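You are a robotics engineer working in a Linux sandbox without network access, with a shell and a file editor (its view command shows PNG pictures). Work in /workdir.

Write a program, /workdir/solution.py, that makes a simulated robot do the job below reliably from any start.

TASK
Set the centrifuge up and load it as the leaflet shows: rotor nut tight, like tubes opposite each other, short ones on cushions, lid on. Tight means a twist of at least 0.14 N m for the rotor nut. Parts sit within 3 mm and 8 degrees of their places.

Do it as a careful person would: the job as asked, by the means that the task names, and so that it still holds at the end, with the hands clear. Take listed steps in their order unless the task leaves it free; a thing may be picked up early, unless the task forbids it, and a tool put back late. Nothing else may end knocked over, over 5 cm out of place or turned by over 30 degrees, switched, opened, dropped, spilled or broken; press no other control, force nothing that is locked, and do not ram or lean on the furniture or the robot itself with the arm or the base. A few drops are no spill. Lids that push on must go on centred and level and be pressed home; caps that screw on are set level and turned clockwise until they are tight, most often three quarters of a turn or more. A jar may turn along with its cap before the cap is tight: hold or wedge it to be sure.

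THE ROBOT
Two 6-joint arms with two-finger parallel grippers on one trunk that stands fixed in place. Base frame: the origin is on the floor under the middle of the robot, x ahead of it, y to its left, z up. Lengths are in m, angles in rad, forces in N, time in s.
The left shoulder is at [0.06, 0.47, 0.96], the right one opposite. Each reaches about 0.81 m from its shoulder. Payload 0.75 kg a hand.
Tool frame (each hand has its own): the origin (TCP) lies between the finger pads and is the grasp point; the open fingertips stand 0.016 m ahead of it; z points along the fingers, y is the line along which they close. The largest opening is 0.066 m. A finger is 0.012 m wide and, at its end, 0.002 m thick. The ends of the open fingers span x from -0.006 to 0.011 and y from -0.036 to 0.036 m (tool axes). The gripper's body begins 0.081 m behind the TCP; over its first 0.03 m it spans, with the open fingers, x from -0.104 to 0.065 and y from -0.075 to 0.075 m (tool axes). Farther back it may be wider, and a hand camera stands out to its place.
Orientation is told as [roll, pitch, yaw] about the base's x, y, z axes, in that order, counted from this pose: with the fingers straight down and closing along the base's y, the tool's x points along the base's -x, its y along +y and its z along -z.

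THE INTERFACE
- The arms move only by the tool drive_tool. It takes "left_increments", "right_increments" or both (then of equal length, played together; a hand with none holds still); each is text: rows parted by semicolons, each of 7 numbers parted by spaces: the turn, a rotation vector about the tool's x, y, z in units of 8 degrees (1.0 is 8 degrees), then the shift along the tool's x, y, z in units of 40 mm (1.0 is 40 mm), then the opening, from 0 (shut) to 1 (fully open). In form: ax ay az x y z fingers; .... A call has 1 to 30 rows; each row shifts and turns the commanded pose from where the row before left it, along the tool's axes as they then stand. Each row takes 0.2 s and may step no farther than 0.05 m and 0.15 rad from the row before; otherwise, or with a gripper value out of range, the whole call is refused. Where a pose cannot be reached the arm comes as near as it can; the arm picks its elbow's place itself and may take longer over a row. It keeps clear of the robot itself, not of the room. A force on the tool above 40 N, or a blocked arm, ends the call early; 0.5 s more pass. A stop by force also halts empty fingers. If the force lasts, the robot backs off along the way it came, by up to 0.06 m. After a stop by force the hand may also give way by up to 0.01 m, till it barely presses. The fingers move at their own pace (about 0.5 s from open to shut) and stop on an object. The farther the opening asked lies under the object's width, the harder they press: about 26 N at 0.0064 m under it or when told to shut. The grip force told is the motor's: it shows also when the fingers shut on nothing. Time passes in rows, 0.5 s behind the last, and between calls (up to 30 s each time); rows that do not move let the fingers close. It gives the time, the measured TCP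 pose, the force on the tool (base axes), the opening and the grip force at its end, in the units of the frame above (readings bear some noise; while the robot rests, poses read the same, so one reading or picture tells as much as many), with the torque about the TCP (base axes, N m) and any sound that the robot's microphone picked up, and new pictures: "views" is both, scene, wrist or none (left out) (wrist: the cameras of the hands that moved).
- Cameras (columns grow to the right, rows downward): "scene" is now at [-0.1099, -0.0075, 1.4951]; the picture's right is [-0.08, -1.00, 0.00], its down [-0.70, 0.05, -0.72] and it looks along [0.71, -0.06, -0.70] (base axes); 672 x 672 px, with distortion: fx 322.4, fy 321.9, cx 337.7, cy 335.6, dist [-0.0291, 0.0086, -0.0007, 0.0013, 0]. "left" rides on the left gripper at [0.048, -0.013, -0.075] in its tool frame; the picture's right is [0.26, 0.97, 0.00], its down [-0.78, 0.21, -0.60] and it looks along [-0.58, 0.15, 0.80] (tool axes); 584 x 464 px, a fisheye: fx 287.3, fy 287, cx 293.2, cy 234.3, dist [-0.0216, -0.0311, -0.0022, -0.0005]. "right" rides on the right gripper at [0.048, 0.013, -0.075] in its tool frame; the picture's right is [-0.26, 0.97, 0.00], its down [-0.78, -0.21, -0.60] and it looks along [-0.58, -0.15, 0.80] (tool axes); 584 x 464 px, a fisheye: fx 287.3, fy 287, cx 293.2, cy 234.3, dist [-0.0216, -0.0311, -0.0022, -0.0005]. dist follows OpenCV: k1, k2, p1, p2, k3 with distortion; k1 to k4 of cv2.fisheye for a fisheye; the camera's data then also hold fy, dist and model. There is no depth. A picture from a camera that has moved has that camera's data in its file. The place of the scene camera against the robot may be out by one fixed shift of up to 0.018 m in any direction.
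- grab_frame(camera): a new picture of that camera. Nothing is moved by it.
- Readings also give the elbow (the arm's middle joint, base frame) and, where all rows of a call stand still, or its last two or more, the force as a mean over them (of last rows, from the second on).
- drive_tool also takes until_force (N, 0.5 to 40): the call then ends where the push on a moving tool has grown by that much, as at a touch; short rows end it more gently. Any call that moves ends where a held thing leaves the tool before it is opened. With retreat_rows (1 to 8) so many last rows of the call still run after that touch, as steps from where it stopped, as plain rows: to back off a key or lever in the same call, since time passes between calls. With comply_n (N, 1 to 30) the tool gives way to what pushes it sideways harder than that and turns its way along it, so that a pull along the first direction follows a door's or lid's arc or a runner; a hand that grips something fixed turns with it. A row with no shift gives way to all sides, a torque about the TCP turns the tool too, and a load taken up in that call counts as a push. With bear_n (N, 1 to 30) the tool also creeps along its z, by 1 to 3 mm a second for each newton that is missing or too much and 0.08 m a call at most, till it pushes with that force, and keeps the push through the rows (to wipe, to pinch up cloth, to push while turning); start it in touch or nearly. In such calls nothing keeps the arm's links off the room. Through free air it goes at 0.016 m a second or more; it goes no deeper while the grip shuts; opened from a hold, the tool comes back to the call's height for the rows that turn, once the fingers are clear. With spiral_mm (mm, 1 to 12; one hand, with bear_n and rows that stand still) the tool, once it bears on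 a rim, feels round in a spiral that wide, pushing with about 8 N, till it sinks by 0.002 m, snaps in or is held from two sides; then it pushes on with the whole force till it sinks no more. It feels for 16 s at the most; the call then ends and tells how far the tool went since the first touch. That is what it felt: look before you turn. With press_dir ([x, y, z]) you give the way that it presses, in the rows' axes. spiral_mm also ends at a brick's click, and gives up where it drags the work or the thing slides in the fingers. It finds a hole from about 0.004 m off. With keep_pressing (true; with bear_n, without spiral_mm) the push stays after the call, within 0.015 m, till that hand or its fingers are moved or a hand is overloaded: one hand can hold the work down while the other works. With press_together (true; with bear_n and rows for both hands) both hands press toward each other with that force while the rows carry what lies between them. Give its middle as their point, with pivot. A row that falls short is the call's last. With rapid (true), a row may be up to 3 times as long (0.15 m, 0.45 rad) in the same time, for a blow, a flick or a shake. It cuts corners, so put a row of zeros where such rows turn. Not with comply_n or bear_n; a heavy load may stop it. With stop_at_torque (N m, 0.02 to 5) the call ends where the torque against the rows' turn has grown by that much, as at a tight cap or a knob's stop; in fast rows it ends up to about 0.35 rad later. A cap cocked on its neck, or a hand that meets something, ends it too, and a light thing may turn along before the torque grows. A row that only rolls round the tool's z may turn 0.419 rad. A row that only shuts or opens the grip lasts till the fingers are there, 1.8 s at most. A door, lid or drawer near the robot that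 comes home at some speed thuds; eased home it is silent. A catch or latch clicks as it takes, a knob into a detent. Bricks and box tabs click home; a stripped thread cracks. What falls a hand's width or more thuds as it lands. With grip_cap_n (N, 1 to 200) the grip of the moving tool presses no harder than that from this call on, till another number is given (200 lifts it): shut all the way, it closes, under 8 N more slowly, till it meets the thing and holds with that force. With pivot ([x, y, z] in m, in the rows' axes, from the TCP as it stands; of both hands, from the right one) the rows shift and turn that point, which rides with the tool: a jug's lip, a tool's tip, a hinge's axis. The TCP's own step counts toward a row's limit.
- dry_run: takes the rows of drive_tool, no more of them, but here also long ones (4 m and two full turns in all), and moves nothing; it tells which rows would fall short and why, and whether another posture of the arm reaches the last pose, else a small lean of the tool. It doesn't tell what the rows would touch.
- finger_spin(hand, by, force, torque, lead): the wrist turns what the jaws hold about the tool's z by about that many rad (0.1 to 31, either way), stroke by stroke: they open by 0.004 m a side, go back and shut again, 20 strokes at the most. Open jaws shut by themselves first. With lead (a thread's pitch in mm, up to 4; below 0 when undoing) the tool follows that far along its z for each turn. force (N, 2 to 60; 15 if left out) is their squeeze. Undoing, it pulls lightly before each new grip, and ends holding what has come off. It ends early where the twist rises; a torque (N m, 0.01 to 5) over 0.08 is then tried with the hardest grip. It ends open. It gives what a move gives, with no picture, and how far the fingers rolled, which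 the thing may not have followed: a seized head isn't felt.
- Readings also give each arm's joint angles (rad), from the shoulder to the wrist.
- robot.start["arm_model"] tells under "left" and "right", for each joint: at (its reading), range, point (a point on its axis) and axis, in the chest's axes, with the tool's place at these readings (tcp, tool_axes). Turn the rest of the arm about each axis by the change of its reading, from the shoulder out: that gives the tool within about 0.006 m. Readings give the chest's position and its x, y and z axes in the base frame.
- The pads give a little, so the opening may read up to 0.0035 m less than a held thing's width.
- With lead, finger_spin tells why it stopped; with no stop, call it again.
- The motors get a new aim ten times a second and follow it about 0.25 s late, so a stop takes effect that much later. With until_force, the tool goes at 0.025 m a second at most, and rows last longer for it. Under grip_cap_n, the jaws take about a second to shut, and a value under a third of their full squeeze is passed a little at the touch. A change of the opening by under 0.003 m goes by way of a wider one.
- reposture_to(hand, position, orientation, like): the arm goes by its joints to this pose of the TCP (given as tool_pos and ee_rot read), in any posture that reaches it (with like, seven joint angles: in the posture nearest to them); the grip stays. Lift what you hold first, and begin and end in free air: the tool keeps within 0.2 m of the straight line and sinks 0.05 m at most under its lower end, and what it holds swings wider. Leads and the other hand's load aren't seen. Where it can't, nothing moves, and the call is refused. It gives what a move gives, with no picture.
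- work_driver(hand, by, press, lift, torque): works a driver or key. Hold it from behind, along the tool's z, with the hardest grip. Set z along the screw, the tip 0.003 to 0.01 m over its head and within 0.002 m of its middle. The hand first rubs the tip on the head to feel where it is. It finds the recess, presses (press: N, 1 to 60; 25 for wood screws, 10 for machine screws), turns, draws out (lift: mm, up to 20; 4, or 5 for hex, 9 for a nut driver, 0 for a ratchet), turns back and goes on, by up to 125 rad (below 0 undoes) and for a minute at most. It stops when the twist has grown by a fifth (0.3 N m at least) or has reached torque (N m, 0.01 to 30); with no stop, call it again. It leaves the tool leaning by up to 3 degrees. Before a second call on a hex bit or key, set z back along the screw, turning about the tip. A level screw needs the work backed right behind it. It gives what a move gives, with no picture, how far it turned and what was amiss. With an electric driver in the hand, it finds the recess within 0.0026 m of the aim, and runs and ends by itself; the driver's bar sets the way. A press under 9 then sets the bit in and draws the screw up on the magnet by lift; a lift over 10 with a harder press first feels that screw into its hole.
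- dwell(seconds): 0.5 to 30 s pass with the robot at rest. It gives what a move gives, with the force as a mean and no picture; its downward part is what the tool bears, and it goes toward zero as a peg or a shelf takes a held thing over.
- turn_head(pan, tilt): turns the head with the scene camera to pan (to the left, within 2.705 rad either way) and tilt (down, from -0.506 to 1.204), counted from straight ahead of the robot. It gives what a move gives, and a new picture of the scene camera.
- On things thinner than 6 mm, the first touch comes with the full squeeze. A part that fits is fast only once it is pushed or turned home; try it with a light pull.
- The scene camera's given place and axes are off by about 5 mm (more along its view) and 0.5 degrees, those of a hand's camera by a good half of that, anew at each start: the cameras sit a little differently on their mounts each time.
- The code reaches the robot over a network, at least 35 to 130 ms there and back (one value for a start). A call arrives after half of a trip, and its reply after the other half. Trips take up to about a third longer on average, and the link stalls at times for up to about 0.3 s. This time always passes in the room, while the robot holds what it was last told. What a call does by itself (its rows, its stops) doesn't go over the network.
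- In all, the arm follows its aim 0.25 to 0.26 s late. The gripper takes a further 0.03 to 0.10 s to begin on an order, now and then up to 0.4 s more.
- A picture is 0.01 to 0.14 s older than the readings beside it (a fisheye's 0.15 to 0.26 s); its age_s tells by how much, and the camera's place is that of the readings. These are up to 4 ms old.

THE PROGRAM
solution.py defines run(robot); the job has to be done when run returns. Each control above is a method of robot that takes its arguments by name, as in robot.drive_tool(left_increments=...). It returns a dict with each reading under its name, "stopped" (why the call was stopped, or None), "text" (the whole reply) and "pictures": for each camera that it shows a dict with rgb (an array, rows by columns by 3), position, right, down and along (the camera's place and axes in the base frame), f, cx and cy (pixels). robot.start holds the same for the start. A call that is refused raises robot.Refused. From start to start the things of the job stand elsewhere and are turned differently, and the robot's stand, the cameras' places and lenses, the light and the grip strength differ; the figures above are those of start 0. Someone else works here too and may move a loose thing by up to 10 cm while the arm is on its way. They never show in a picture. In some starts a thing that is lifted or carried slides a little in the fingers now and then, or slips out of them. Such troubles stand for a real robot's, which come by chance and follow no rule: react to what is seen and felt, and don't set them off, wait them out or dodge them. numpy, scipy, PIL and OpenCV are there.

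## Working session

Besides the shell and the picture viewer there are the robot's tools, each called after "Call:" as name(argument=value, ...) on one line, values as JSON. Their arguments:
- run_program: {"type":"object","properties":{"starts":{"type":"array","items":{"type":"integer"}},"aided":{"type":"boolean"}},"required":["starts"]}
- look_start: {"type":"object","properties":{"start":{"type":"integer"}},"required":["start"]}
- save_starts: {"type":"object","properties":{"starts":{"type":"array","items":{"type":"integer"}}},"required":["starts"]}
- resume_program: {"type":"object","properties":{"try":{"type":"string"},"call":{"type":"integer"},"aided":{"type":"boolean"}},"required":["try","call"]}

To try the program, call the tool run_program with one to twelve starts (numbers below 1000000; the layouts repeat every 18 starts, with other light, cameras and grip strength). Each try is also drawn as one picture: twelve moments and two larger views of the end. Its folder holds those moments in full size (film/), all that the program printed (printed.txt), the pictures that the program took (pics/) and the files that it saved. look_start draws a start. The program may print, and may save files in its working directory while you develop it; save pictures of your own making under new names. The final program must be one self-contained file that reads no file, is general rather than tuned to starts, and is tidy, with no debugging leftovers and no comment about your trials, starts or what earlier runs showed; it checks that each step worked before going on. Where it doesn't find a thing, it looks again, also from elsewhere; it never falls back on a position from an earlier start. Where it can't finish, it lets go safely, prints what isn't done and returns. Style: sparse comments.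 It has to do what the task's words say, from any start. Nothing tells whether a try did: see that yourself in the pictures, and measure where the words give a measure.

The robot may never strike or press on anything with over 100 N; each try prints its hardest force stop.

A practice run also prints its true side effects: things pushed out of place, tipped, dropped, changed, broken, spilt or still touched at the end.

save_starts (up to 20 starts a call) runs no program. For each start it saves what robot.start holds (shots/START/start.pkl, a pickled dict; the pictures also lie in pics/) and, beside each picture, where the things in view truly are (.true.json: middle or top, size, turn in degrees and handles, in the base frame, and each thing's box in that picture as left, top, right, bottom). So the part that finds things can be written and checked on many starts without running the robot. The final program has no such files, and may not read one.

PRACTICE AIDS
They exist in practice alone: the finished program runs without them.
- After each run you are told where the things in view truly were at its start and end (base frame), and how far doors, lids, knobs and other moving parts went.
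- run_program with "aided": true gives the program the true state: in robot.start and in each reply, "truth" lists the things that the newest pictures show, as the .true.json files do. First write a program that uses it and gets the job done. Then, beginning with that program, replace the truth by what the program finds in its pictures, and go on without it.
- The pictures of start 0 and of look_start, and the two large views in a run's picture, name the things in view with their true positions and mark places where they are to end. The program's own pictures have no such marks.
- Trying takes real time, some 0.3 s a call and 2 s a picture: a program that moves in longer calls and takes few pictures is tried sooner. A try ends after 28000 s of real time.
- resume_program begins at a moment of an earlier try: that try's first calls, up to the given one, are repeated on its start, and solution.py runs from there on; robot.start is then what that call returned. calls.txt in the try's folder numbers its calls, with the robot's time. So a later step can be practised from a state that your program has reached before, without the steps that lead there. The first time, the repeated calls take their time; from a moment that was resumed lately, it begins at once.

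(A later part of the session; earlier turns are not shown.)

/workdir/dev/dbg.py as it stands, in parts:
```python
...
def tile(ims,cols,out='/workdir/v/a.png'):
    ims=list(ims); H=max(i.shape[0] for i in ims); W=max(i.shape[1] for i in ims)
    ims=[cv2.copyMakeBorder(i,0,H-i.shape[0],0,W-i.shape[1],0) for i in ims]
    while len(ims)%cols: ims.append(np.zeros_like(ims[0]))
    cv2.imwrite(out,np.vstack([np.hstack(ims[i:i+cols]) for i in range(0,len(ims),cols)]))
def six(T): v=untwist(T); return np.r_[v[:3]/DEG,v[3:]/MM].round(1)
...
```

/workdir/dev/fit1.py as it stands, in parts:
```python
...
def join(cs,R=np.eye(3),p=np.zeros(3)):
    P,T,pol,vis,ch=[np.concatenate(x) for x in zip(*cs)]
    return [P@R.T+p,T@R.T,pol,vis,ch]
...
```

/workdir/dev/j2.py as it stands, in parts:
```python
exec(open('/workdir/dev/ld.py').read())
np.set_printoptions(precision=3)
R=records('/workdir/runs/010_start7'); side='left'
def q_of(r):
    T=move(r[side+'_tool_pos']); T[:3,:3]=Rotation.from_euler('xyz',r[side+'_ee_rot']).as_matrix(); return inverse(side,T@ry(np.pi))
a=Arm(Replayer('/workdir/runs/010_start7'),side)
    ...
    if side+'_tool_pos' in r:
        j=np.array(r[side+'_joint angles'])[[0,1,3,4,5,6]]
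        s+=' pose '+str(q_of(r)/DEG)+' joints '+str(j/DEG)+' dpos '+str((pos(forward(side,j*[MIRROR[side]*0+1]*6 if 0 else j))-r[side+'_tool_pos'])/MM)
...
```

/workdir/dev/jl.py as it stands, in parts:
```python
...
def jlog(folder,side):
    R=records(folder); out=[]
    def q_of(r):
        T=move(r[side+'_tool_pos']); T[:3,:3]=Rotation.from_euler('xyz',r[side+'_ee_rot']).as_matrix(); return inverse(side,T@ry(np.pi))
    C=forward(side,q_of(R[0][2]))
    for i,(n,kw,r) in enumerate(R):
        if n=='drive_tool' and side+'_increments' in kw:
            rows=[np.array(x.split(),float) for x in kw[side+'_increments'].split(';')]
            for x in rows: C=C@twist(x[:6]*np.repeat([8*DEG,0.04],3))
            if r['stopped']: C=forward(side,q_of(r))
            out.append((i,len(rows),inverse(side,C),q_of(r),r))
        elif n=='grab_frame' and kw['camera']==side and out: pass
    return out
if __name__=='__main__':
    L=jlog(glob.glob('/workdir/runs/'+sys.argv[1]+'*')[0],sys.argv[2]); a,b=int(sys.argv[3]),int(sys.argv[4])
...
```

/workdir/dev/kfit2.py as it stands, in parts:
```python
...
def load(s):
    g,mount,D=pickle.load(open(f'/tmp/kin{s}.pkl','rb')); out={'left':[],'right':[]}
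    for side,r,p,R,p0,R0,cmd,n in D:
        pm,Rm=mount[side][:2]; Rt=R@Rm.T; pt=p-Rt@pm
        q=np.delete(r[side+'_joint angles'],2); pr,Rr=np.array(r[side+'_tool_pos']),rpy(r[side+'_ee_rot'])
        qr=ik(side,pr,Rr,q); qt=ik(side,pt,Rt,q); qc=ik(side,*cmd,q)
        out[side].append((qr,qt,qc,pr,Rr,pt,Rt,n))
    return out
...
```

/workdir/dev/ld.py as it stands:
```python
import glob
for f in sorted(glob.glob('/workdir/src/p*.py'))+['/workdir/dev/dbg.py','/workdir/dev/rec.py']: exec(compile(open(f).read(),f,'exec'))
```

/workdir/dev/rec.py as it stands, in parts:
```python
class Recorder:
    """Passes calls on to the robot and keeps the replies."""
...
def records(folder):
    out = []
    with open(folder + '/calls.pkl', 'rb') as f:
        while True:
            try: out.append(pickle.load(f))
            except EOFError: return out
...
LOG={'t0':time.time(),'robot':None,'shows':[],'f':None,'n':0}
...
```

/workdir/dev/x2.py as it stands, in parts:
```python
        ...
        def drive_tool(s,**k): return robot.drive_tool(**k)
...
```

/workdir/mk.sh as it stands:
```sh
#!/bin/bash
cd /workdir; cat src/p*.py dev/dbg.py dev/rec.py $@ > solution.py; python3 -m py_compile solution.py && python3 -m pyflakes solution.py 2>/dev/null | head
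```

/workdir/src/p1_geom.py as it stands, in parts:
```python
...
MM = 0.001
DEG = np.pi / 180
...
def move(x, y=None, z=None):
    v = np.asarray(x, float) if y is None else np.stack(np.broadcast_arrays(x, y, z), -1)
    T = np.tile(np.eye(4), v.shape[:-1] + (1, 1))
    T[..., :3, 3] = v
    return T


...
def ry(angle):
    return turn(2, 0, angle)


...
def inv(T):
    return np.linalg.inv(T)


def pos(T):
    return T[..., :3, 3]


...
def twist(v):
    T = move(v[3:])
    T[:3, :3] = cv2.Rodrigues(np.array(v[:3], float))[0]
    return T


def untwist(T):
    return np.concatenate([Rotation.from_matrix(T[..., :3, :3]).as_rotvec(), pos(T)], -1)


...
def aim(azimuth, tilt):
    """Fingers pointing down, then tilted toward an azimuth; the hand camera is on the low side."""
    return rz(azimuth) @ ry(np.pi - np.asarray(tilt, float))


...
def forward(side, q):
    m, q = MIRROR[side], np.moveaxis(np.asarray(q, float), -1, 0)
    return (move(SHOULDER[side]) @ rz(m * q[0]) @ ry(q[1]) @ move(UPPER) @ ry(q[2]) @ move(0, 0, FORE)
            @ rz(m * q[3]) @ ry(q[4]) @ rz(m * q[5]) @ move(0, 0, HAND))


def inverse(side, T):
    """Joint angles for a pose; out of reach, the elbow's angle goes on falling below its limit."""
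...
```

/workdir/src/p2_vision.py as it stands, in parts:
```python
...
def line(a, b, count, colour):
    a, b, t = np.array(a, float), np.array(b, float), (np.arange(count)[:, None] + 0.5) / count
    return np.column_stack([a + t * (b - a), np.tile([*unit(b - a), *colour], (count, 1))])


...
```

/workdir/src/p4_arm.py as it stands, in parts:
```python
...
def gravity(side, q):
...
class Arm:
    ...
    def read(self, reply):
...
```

```bash
cd /workdir; cat > dev/j3.py <<'E'
exec(open('/workdir/dev/ld.py').read())
def jdata(folder,side):
    R=records(folder); out=[]
    def T_of(r):
        T=move(r[side+'_tool_pos']); T[:3,:3]=Rotation.from_euler('xyz',r[side+'_ee_rot']).as_matrix(); return T@ry(np.pi)
    J=lambda r: np.array(r[side+'_joint angles'])[[0,1,3,4,5,6]]
    C=T_of(R[0][2]); C0=C
    for i,(n,kw,r) in enumerate(R):
        if n=='drive_tool' and side+'_increments' in kw:
            rows=[np.array(x.split(),float) for x in kw[side+'_increments'].split(';')]
            path=[C]
            for x in rows: C=C@twist(x[:6]*np.repeat([8*DEG,0.04],3)); path.append(C)
            if r['stopped']: break
            out.append((i,np.array(path),J(r),T_of(r),r))
    return C0,J(R[0][2]),out
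if __name__=='__main__':
  for run,side,last in (('010_start7','left',84),('010_start7','right',124),('010_start2','left',70),('010_start2','right',70)):
    C0,J0,D=jdata('/workdir/runs/'+run,side); D=[d for d in D if d[0]<=last]
    print(run,side,'start',(J0/DEG).round(1),six(inv(move(pos(C0))@aim(0,0))@C0))
    d=np.array([untwist(inv(forward(side,x[2]))@x[3]) for x in D]); print(' reading noise',d[:,:3].std(0)/DEG,d[:,3:].std(0)/MM, d[:,3:].mean(0)/MM)
    Q=np.array([x[2] for x in D]); dq=np.diff(np.vstack([J0,Q]),axis=0); big=abs(dq)>2*DEG
    def res(x):
        X=C0@twist(x[:6])@inv(C0)
        O=np.array([inverse(side,X@d[1][-1]) for d in D]); 
        w=np.zeros_like(O)
        for k,d in enumerate(D):
            P=inverse(side,X@d[1]); s=np.diff(P,axis=0)
            for j in range(6):
                m=np.flatnonzero(abs(s[:,j])>0.3*DEG)
                w[k,j]=np.sign(s[m[-1],j]) if len(m) else 0
        r=(O-Q-w*x[6:12]-gravity(side,Q)*x[12:18])
        return (r/DEG)[big] if not show_ else (r/DEG,(O-Q)/DEG,w)
    show_=False
    s=least_squares(res,np.zeros(18),loss='soft_l1',f_scale=0.2,x_scale=0.01); show_=True
    r,lag,w=res(s.x); print(' X',six(twist(s.x[:6])),'play',s.x[6:12]/DEG,'grav',s.x[12:]/DEG,'rms',[round(r[big[:,j],j].std(),2) for j in range(6)])
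    if run=='010_start7' and side=='left':
        for k,d in enumerate(D): print(d[0],'dq',(dq[k]/DEG).round(2),'lag',lag[k].round(2),'res',r[k].round(2))
E
python3 dev/j3.py
```

```text
010_start7 left start [60.2 14.6 69.5 -0.1 96.7 60.1] [-0.7  0.3  0.1  0.   0.   0. ]
 reading noise [0.05 0.06 0.05] [0.25 0.31 0.34] [-0.05  0.03  0.05]
 X [ 1.  -0.6 -0.   0.6  0.4 -8.2] play [0.17 1.01 0.48 0.08 0.17 0.15] grav [15.98 -1.78 -0.49 -0.53 -0.24  0.  ] rms [np.float64(0.12), np.float64(0.25), np.float64(0.17), np.float64(0.19), np.float64(0.22), np.float64(0.22)]
1 dq [-61.19 -42.11  48.19   1.49  -7.73 -61.31] lag [-0.18 -1.16  0.18 -0.04 -0.45  0.02] res [-0.01  0.2   0.07 -0.05 -0.27  0.17]
6 dq [ 54.66  42.4  -34.21  -2.06 -15.07   4.58] lag [ 0.22  0.11 -1.09 -0.1  -0.45  0.2 ] res [ 0.05  0.17 -0.23 -0.17 -0.24  0.05]
8 dq [-13.46   0.4   41.94 132.47 -37.99  -3.95] lag [-0.26 -0.26  0.14  0.45  0.18 -0.15] res [-0.08  0.72 -0.01  0.22  0.16 -0.15]
10 dq [  11.86  -17.07   -0.92 -163.87  -10.43  -52.71] lag [ 0.1  -0.04 -0.89  0.28 -0.42 -0.75] res [-0.07 -0.27 -0.03  0.47 -0.15 -0.6 ]
11 dq [   8.54   15.07   -1.03 -118.72   -7.91  -39.42] lag [ 0.21  0.02 -0.89  0.15  0.02 -0.23] res [ 0.04 -0.01 -0.53  0.29  0.01 -0.08]
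13 dq [-17.53  38.33 -93.68 152.12  72.82 -27.5 ] lag [-0.13 -0.42 -0.96  0.01  0.26  0.12] res [ 0.05  0.08 -0.1  -0.08  0.12  0.27]
15 dq [  8.42   0.8   -1.09  -2.01  -6.7  230.9 ] lag [ 0.12 -1.18 -0.02 -0.14 -0.44  0.42] res [-0.06  0.36  0.37 -0.13 -0.37  0.27]
16 dq [ 1.49  0.06  0.52 -0.63 -1.83 39.59] lag [ 0.05 -1.23 -0.56  0.12  0.11  0.1 ] res [ 0.05  0.32 -0.16  0.13  0.18 -0.05]
18 dq [-23.72 -24.98  58.96  61.71 -34.95 -31.68] lag [-0.2  -2.35 -0.13  0.48  0.11 -0.17] res [-0.03 -0.08 -0.22  0.09  0.29 -0.02]
20 dq [ -30.37  -54.32   29.62  -59.59   40.85 -120.61] lag [-0.23 -0.95  0.09 -0.15  0.14 -0.32] res [-0.06  0.43 -0.02 -0.07 -0.03 -0.17]
48 dq [ 29.91  73.91 -76.09  22.17 -22.69 106.11] lag [-0.03 -0.25 -0.94  0.43 -0.16 -0.11] res [-0.2   0.27 -0.04  0.16  0.11 -0.26]
50 dq [-13.52  -7.51  12.38  -6.59   1.49   3.78] lag [-0.14 -2.98  0.25 -0.13 -0.14  0.17] res [ 0.04 -0.52  0.18 -0.18 -0.23  0.02]
52 dq [-15.41  -2.69   2.41  -6.59   5.5    5.73] lag [-0.12 -2.54 -0.52 -0.18  0.52  0.23] res [ 0.06 -0.13 -0.12 -0.18  0.41  0.08]
54 dq [ -7.28 -26.01  40.22   3.5   21.6  -86.12] lag [ 0.   -2.11  0.34  0.09 -0.12  0.07] res [ 0.18 -0.2   0.16 -0.11 -0.38  0.23]
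56 dq [ 35.07   8.42 -12.89  -0.11   4.13   2.41] lag [ 0.24 -0.12 -0.58 -0.17 -0.12 -0.18] res [ 0.06 -0.1   0.22 -0.29 -0.38 -0.33]
58 dq [-28.07 -45.09  33.4  -13.35  -9.91 -31.68] lag [-0.3  -1.31  0.03 -0.01 -0.32 -0.29] res [-0.13  0.09 -0.08  0.07 -0.14 -0.14]
59 dq [ 29.68  15.7   16.67   1.95 -29.28  13.29] lag [ 0.5  -0.04  0.18  0.11 -0.08  0.27] res [ 0.32 -0.53 -0.    0.01  0.08  0.11]
61 dq [  1.72  18.39   8.59   0.92 -26.3    0.69] lag [ 0.08  0.46  0.03 -0.15 -0.19  0.14] res [ 0.08  0.07 -0.28 -0.24 -0.03  0.14]
63 dq [-0.8   6.19 -1.89  0.   -0.29  0.29] lag [-0.31  0.02 -0.62 -0.08  0.13 -0.2 ] res [-0.14 -0.33  0.   -0.09  0.1  -0.2 ]
64 dq [-0.29  2.92 -1.6  -0.11  0.34 -0.11] lag [-0.37  0.26 -0.59  0.06 -0.19 -0.1 ] res [-0.37 -0.07  0.02  0.05 -0.23 -0.1 ]
65 dq [ 0.    0.06 -0.11  0.    0.11  0.  ] lag [-0.37  0.54 -0.72  0.06 -0.3  -0.1 ] res [-0.37  0.22 -0.59  0.05 -0.34 -0.1 ]
66 dq [ 0.    0.11  0.    0.    0.11 -0.17] lag [-0.37  0.7  -0.91  0.06 -0.41  0.07] res [-0.37  1.4  -0.78  0.05 -0.45  0.07]
67 dq [ 0.17  0.11 -0.17  0.63  0.11 -0.4 ] lag [-0.54  0.59 -0.73 -0.57 -0.53  0.47] res [-0.54  1.29 -0.61 -0.58 -0.57  0.47]
68 dq [ -0.57 -24.12  -6.93  -2.01  31.11   2.52] lag [-0.31 -1.45 -0.59 -0.1   0.1  -0.15] res [-0.31  0.13  0.17 -0.02 -0.11 -0.3 ]
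69 dq [ 17.99  56.49 -88.41   5.1   14.95 119.58] lag [ 0.13 -0.24 -1.01  0.03  0.36  0.21] res [-0.05  0.26 -0.15 -0.03  0.21  0.06]
71 dq [ 0.23  0.34  2.23  0.29 -2.98 -0.4 ] lag [ 0.07 -0.54  0.28  0.12 -0.35 -0.17] res [ 0.07  0.97  0.18 -0.02 -0.14 -0.02]
74 dq [ 0.    4.76 -7.33  0.23  6.47  0.8 ] lag [-0.26 -0.43 -0.52  0.16 -0.12 -0.12] res [-0.26  0.1   0.34  0.1  -0.28 -0.27]
75 dq [ 0.17  0.52 -0.8   0.    0.23  0.  ] lag [ 0.03 -0.56 -0.34  0.15 -0.33 -0.11] res [-0.14 -0.04  0.52  0.09 -0.32 -0.11]
76 dq [-0.11  0.29 -0.34  0.06  0.11 -0.11] lag [-0.19 -0.78  0.01  0.1  -0.45 -0.  ] res [-0.02  0.76  0.39  0.04 -0.43 -0.  ]
77 dq [0.   0.   0.06 0.   0.   0.  ] lag [-0.23 -2.38  0.56  0.1  -0.48 -0.01] res [-0.23  0.18  0.46  0.04 -0.46 -0.01]
78 dq [0.   0.   0.23 0.   0.   0.  ] lag [-0.23 -2.62  0.55  0.1  -0.48 -0.01] res [-0.23 -1.09  0.93  0.04 -0.46 -0.01]
79 dq [ 0.    0.    0.17 -0.17 -0.11  0.11] lag [ 0.09 -2.82  0.38  0.26 -0.37 -0.12] res [-0.09 -1.28  0.75  0.2  -0.35 -0.12]
80 dq [0. 0. 0. 0. 0. 0.] lag [ 0.09 -3.08  0.04  0.26 -0.36 -0.12] res [ 0.09 -1.54  0.89  0.2  -0.35 -0.12]
81 dq [ 0.   -0.06  0.    0.4   0.    0.  ] lag [ 0.08 -2.92 -0.19 -0.14 -0.36 -0.12] res [ 0.08 -1.38  0.19 -0.2  -0.34 -0.12]
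84 dq [-0.06  0.    0.   -0.29 -0.4  -0.23] lag [-0.2  -0.44 -0.73  0.16  0.07  0.12] res [-0.2   0.09  0.12  0.09  0.09  0.12]
010_start7 right start [51.  12.2 78.9  0.  89.6 51. ] [ 0.6  0.4 -0.   0.   0.   0. ]
 reading noise [0.06 0.06 0.06] [0.38 0.24 0.21] [-0.05  0.06  0.11]
 X [-1.  -0.9  0.   1.6 -0.9 -8.6] play [0.24 1.   0.49 0.14 0.29 0.17] grav [-18.9   -2.22  -0.26  -0.54  -0.42   0.  ] rms [np.float64(0.1), np.float64(0.18), np.float64(0.25), np.float64(0.21), np.float64(0.22), np.float64(0.18)]
010_start2 left start [ 49.4   2.4  77.9   0.1 100.4  49.3] [-0.5  0.5  0.1  0.   0.   0. ]
 reading noise [0.05 0.06 0.06] [0.29 0.32 0.34] [-0.07 -0.    0.06]
 X [ 0.8 -0.7  0.1  0.6  1.4 -5.9] play [0.1  1.11 0.39 0.15 0.27 0.06] grav [-29.85  -1.96  -0.18  -0.    -0.46   0.  ] rms [np.float64(0.15), np.float64(0.32), np.float64(0.31), np.float64(0.24), np.float64(0.21), np.float64(0.19)]
010_start2 right start [53.3 23.6 62.9 -0.1 94.3 53.2] [ 0.6  0.3 -0.   0.   0.   0. ]
 reading noise [0.06 0.04 0.05] [0.28 0.24 0.27] [-0.02  0.08 -0.05]
 X [ -1.1  -0.8  -0.    0.4  -0.3 -11.2] play [0.21 1.2  0.54 0.15 0.33 0.14] grav [-25.11  -2.11  -0.52  -0.25  -0.23   0.  ] rms [np.float64(0.13), np.float64(0.31), np.float64(0.37), np.float64(0.32), np.float64(0.25), np.float64(0.22)]
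```

```bash
cd /workdir; cat > dev/x4.py <<'E'

def run(robot):
    robot = Recorder(robot); LOG['robot']=robot
    arm = Arm(robot,'left'); out=[]
    J=lambda r: np.array(r['left_joint angles'])[[0,1,3,4,5,6]]
    start=forward('left',arm.q); C=move(pos(start)+[0,0,0.009])@aim(0,0)
    arm.order=inverse('left',C)
    def go(rows,tag):
        T=forward('left',np.vstack([arm.order,rows])); R=untwist(inv(T[:-1])@T[1:])/np.repeat([8*DEG,0.04],3)
        r=robot.drive_tool(left_increments='; '.join(' '.join('%.6f'%v for v in (*x,0.5)) for x in R)); arm.order=np.array(rows[-1])
        out.append((tag,len(rows),arm.order.copy(),J(r),r['left_tool_pos'],r['left_ee_rot'],r['left_ft_force'],r['clock'],r['stopped']))
    q0=np.array([47,42,40,6,88,100])*DEG
    go(np.linspace(arm.order,q0,28)[1:],'go')
    for k in range(3): go([q0],'rest')
    for j,step,n in ((0,0.06,10),(1,0.2,14),(2,0.12,14),(3,0.08,10),(4,0.08,12),(5,0.08,8)):
        for s,m in ((1,n),(-1,2*n),(1,n)):
            for k in range(m): go([arm.order+s*step*DEG*np.eye(6)[j]],'tri%d'%j)
    for size,rows in ((0.5,1),(1,1),(1,4),(2,1),(2,8)):
        for s in (1,-1):
            for k in range(4 if size<2 else 3):
                go(np.linspace(arm.order,arm.order+s*size*DEG*np.array([0.5,1,1,0.5,0.5,0.5]),rows+1)[1:],'step%g_%d'%(size,rows))
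                go([arm.order],'rest')
    pickle.dump(out,open('out.pkl','wb'))
E
./mk.sh dev/x4.py
```

```text
(no output)
```

Call:
run_program(starts=[7], aided=true)

```text
start 7: the program ran to its end; ended at 291 s after 348 calls; force stops 0; side effects: none; picture: runs/011_start7/film.png
truly, at the start (base frame, m): centrifuge middle [0.418, 0.011, 0.794], turned -92.0 degrees; damper ring middle [0.258, 0.35, 0.745], turned 110.0 degrees; rotor middle [0.44, 0.335, 0.767], turned -90.0 degrees; tube sleeve middle [0.338, 0.477, 0.773], turned -174.0 degrees; yellow-capped tube middle [0.563, -0.205, 0.785], turned -90.0 degrees; tube sleeve middle [0.672, 0.315, 0.773], turned 0.0 degrees; purple-capped tube middle [0.563, -0.325, 0.785], turned -90.0 degrees; tube sleeve middle [0.616, 0.045, 0.773], turned -65.0 degrees; tube cushion middle [0.633, 0.296, 0.75], turned -47.0 degrees; short green-capped tube middle [0.657, -0.074, 0.771], turned -44.0 degrees; tube sleeve middle [0.604, 0.416, 0.773], turned 31.0 degrees; yellow-capped tube middle [0.563, -0.285, 0.785], turned -90.0 degrees; tube sleeve middle [0.417, 0.215, 0.777], turned -115.0 degrees; purple-capped tube middle [0.563, -0.245, 0.785], turned -90.0 degrees; tube sleeve middle [0.563, 0.205, 0.777], turned -90.0 degrees; tube cushion middle [0.647, 0.378, 0.75], turned 141.0 degrees
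truly, at the end (base frame, m): centrifuge middle [0.418, 0.011, 0.794], turned -92.0 degrees; damper ring middle [0.258, 0.35, 0.745], turned 110.0 degrees; rotor middle [0.44, 0.335, 0.767], turned -90.0 degrees; tube sleeve middle [0.338, 0.477, 0.773], turned -174.0 degrees; yellow-capped tube middle [0.563, -0.205, 0.785], turned -90.0 degrees; tube sleeve middle [0.672, 0.315, 0.773], turned 0.0 degrees; purple-capped tube middle [0.563, -0.325, 0.785], turned -90.0 degrees; tube sleeve middle [0.616, 0.045, 0.773], turned -65.0 degrees; tube cushion middle [0.633, 0.296, 0.75], turned -47.0 degrees; short green-capped tube middle [0.657, -0.074, 0.771], turned -44.0 degrees; tube sleeve middle [0.604, 0.416, 0.773], turned 31.0 degrees; yellow-capped tube middle [0.563, -0.285, 0.785], turned -90.0 degrees; tube sleeve middle [0.417, 0.215, 0.777], turned -115.0 degrees; purple-capped tube middle [0.563, -0.245, 0.785], turned -90.0 degrees; tube sleeve middle [0.563, 0.205, 0.777], turned -90.0 degrees; tube cushion middle [0.647, 0.378, 0.75], turned 141.0 degrees
```

```bash
cd /workdir; cat > dev/j4.py <<'E'
exec(open('/workdir/dev/ld.py').read())
out=pickle.load(open('/workdir/runs/011_start7/out.pkl','rb'))
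O=np.array([o[2] for o in out])/DEG; Q=np.array([o[3] for o in out])/DEG; tags=[o[0] for o in out]
print(O[:4]-Q[:4], [o[7] for o in out[:6]])
ims=[]
for j in range(6):
    i=[k for k,t in enumerate(tags) if t=='tri%d'%j]
    im=np.full((400,400,3),255,np.uint8); o=O[i,j]-O[3,j]; q=Q[i,j]-Q[3,j]; s=180/abs(o).max()
    P=np.c_[200+s*o,200-s*q].astype(int)
    cv2.line(im,(0,400),(400,0),(200,200,200)); cv2.polylines(im,[P],False,(0,0,0))
    for p in P: cv2.circle(im,tuple(p),2,(0,0,255),-1)
    cv2.putText(im,'q%d +-%.2f'%(j+1,abs(o).max()),(5,20),0,0.6,(0,0,0)); ims.append(im)
    print(j,'others moved',np.ptp(Q[i],axis=0))
tile(ims,3)
for k,t in enumerate(tags):
    if t.startswith('step'): print(t,'lag',(O[k]-Q[k]).round(2),'creep',(Q[k+1]-Q[k]).round(2))
E
python3 dev/j4.py
```

```text
[[-0.21  0.58 -2.63  0.1   1.2   0.59]
 [-0.1  -0.11 -1.2  -0.02  0.62  0.42]
 [-0.1  -0.11 -1.08 -0.02  0.62  0.42]
 [-0.1  -0.23 -1.08 -0.02  0.62  0.42]] [6.1, 6.9, 7.7, 8.4, 9.2, 10.0]
0 others moved [0.97 0.17 0.8  0.17 0.69 0.4 ]
1 others moved [0.11 3.67 1.6  0.4  1.38 0.11]
2 others moved [0.11 0.8  2.29 0.23 1.38 0.29]
3 others moved [0.   0.11 1.2  1.32 0.97 0.  ]
4 others moved [0.   0.11 0.74 0.52 1.78 0.  ]
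5 others moved [0.   0.   0.29 0.29 0.29 0.8 ]
step0.5_1 lag [ 0.44 -0.01 -1.78  0.06  1.45  0.84] creep [0.   0.   0.11 0.11 0.   0.  ]
step0.5_1 lag [ 0.52  0.2  -1.4   0.08  1.18  0.69] creep [0.11 0.   0.   0.   0.06 0.  ]
step0.5_1 lag [ 0.42  0.53 -1.59  0.05  1.43  0.65] creep [0.   0.11 0.11 0.   0.   0.  ]
step0.5_1 lag [ 0.5   0.23 -1.37  0.12  1.11  0.62] creep [0.   0.11 0.   0.   0.   0.  ]
step0.5_1 lag [ 0.25 -0.39 -1.82 -0.07  1.26  0.37] creep [0. 0. 0. 0. 0. 0.]
step0.5_1 lag [ 0.   -0.89 -1.8   0.03  0.89  0.12] creep [ 0.    0.   -0.17  0.    0.    0.  ]
step0.5_1 lag [ 0.04 -1.39 -2.19 -0.17  1.45  0.27] creep [ 0.   -0.11  0.    0.   -0.11  0.  ]
step0.5_1 lag [ 0.19 -1.77 -2.28 -0.3   1.2   0.42] creep [ 0.    0.   -0.06  0.    0.    0.  ]
step1_1 lag [ 0.52 -0.77 -1.4   0.08  1.18  0.58] creep [0.11 0.   0.   0.   0.   0.  ]
step1_1 lag [ 0.5   0.23 -2.    0.01  1.62  0.68] creep [0.11 0.   0.   0.   0.23 0.06]
step1_1 lag [ 0.37  0.31 -1.18  0.28  1.21  0.37] creep [0.   0.   0.11 0.   0.   0.  ]
step1_1 lag [ 0.53  0.39 -1.32  0.09  1.19  0.87] creep [0.  0.  0.4 0.  0.  0. ]
step1_1 lag [ 0.09 -0.61 -1.58 -0.29  0.81  0.49] creep [-0.11  0.   -0.17  0.    0.11  0.  ]
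step1_1 lag [ 0.1  -1.61 -2.   -0.22  0.88  0.5 ] creep [ 0.   -0.11 -0.11  0.    0.    0.  ]
step1_1 lag [ 0.12 -2.21 -2.09 -0.2   0.78  0.12] creep [ 0.    0.   -0.17 -0.11  0.    0.  ]
step1_1 lag [ 0.07 -2.29 -2.   -0.19  0.62  0.19] creep [ 0.   -0.11  0.    0.   -0.06 -0.11]
step1_4 lag [ 0.52 -1.12 -2.09  0.08  1.58  0.69] creep [0.   0.   0.   0.   0.06 0.  ]
step1_4 lag [ 0.5  -0.12 -1.6   0.18  1.28  0.5 ] creep [0.11 0.   0.   0.   0.06 0.  ]
step1_4 lag [ 0.49  0.71 -1.81 -0.12  1.49  0.77] creep [0.11 0.23 0.   0.   0.   0.29]
step1_4 lag [ 0.53  0.11 -1.21  0.09  1.02  0.47] creep [0.11 0.   0.11 0.   0.   0.  ]
step1_4 lag [ 0.2  -0.89 -1.81 -0.29  0.69  0.32] creep [ 0.    0.    0.   -0.11  0.    0.  ]
step1_4 lag [ 0.22 -1.78 -2.52 -0.28  1.22  0.5 ] creep [ 0.    0.   -0.23  0.    0.    0.  ]
step1_4 lag [ 0.17 -2.21 -2.2  -0.38  0.89  0.58] creep [ 0.    0.    0.   -0.06  0.    0.  ]
step1_4 lag [ 0.3  -2.   -2.63 -0.47  1.03  0.48] creep [ 0.    0.   -0.11  0.    0.    0.  ]
step2_1 lag [ 0.5  -0.   -0.97  0.12  1.22  0.5 ] creep [0.11 0.   0.23 0.   0.   0.  ]
step2_1 lag [ 0.53 -0.12 -0.29  0.32  0.79  0.82] creep [0.   0.06 0.23 0.11 0.   0.  ]
step2_1 lag [ 0.5   0.27 -0.98  0.18  1.22  0.78] creep [0.   0.17 0.   0.06 0.23 0.06]
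step2_1 lag [ 0.13 -1.9  -1.78 -0.08  0.39  0.41] creep [ 0.    0.   -0.17  0.    0.    0.  ]
step2_1 lag [ 0.1  -2.52 -1.49 -0.22  0.71  0.1 ] creep [ 0.    0.   -0.29 -0.11  0.11  0.  ]
step2_1 lag [ 0.02 -2.18 -1.83 -0.07  0.51  0.31] creep [ 0.    0.   -0.34  0.   -0.11  0.  ]
step2_8 lag [ 0.5  -0.18 -1.37  0.18  1.22  0.62] creep [0.11 0.   0.11 0.   0.   0.  ]
step2_8 lag [ 0.53  0.22 -1.72  0.09  1.42  0.7 ] creep [0. 0. 0. 0. 0. 0.]
step2_8 lag [ 0.38  0.22 -1.33  0.12  1.27  0.73] creep [0.   0.11 0.   0.   0.06 0.11]
step2_8 lag [ 0.18 -2.01 -1.38 -0.08  0.62  0.59] creep [ 0.    0.   -0.06  0.    0.    0.  ]
step2_8 lag [ 0.22 -2.18 -2.   -0.1   0.88  0.62] creep [0. 0. 0. 0. 0. 0.]
step2_8 lag [ 0.07 -2.4  -1.83 -0.07  0.8   0.42] creep [ 0.   -0.23  0.    0.   -0.11  0.  ]
```

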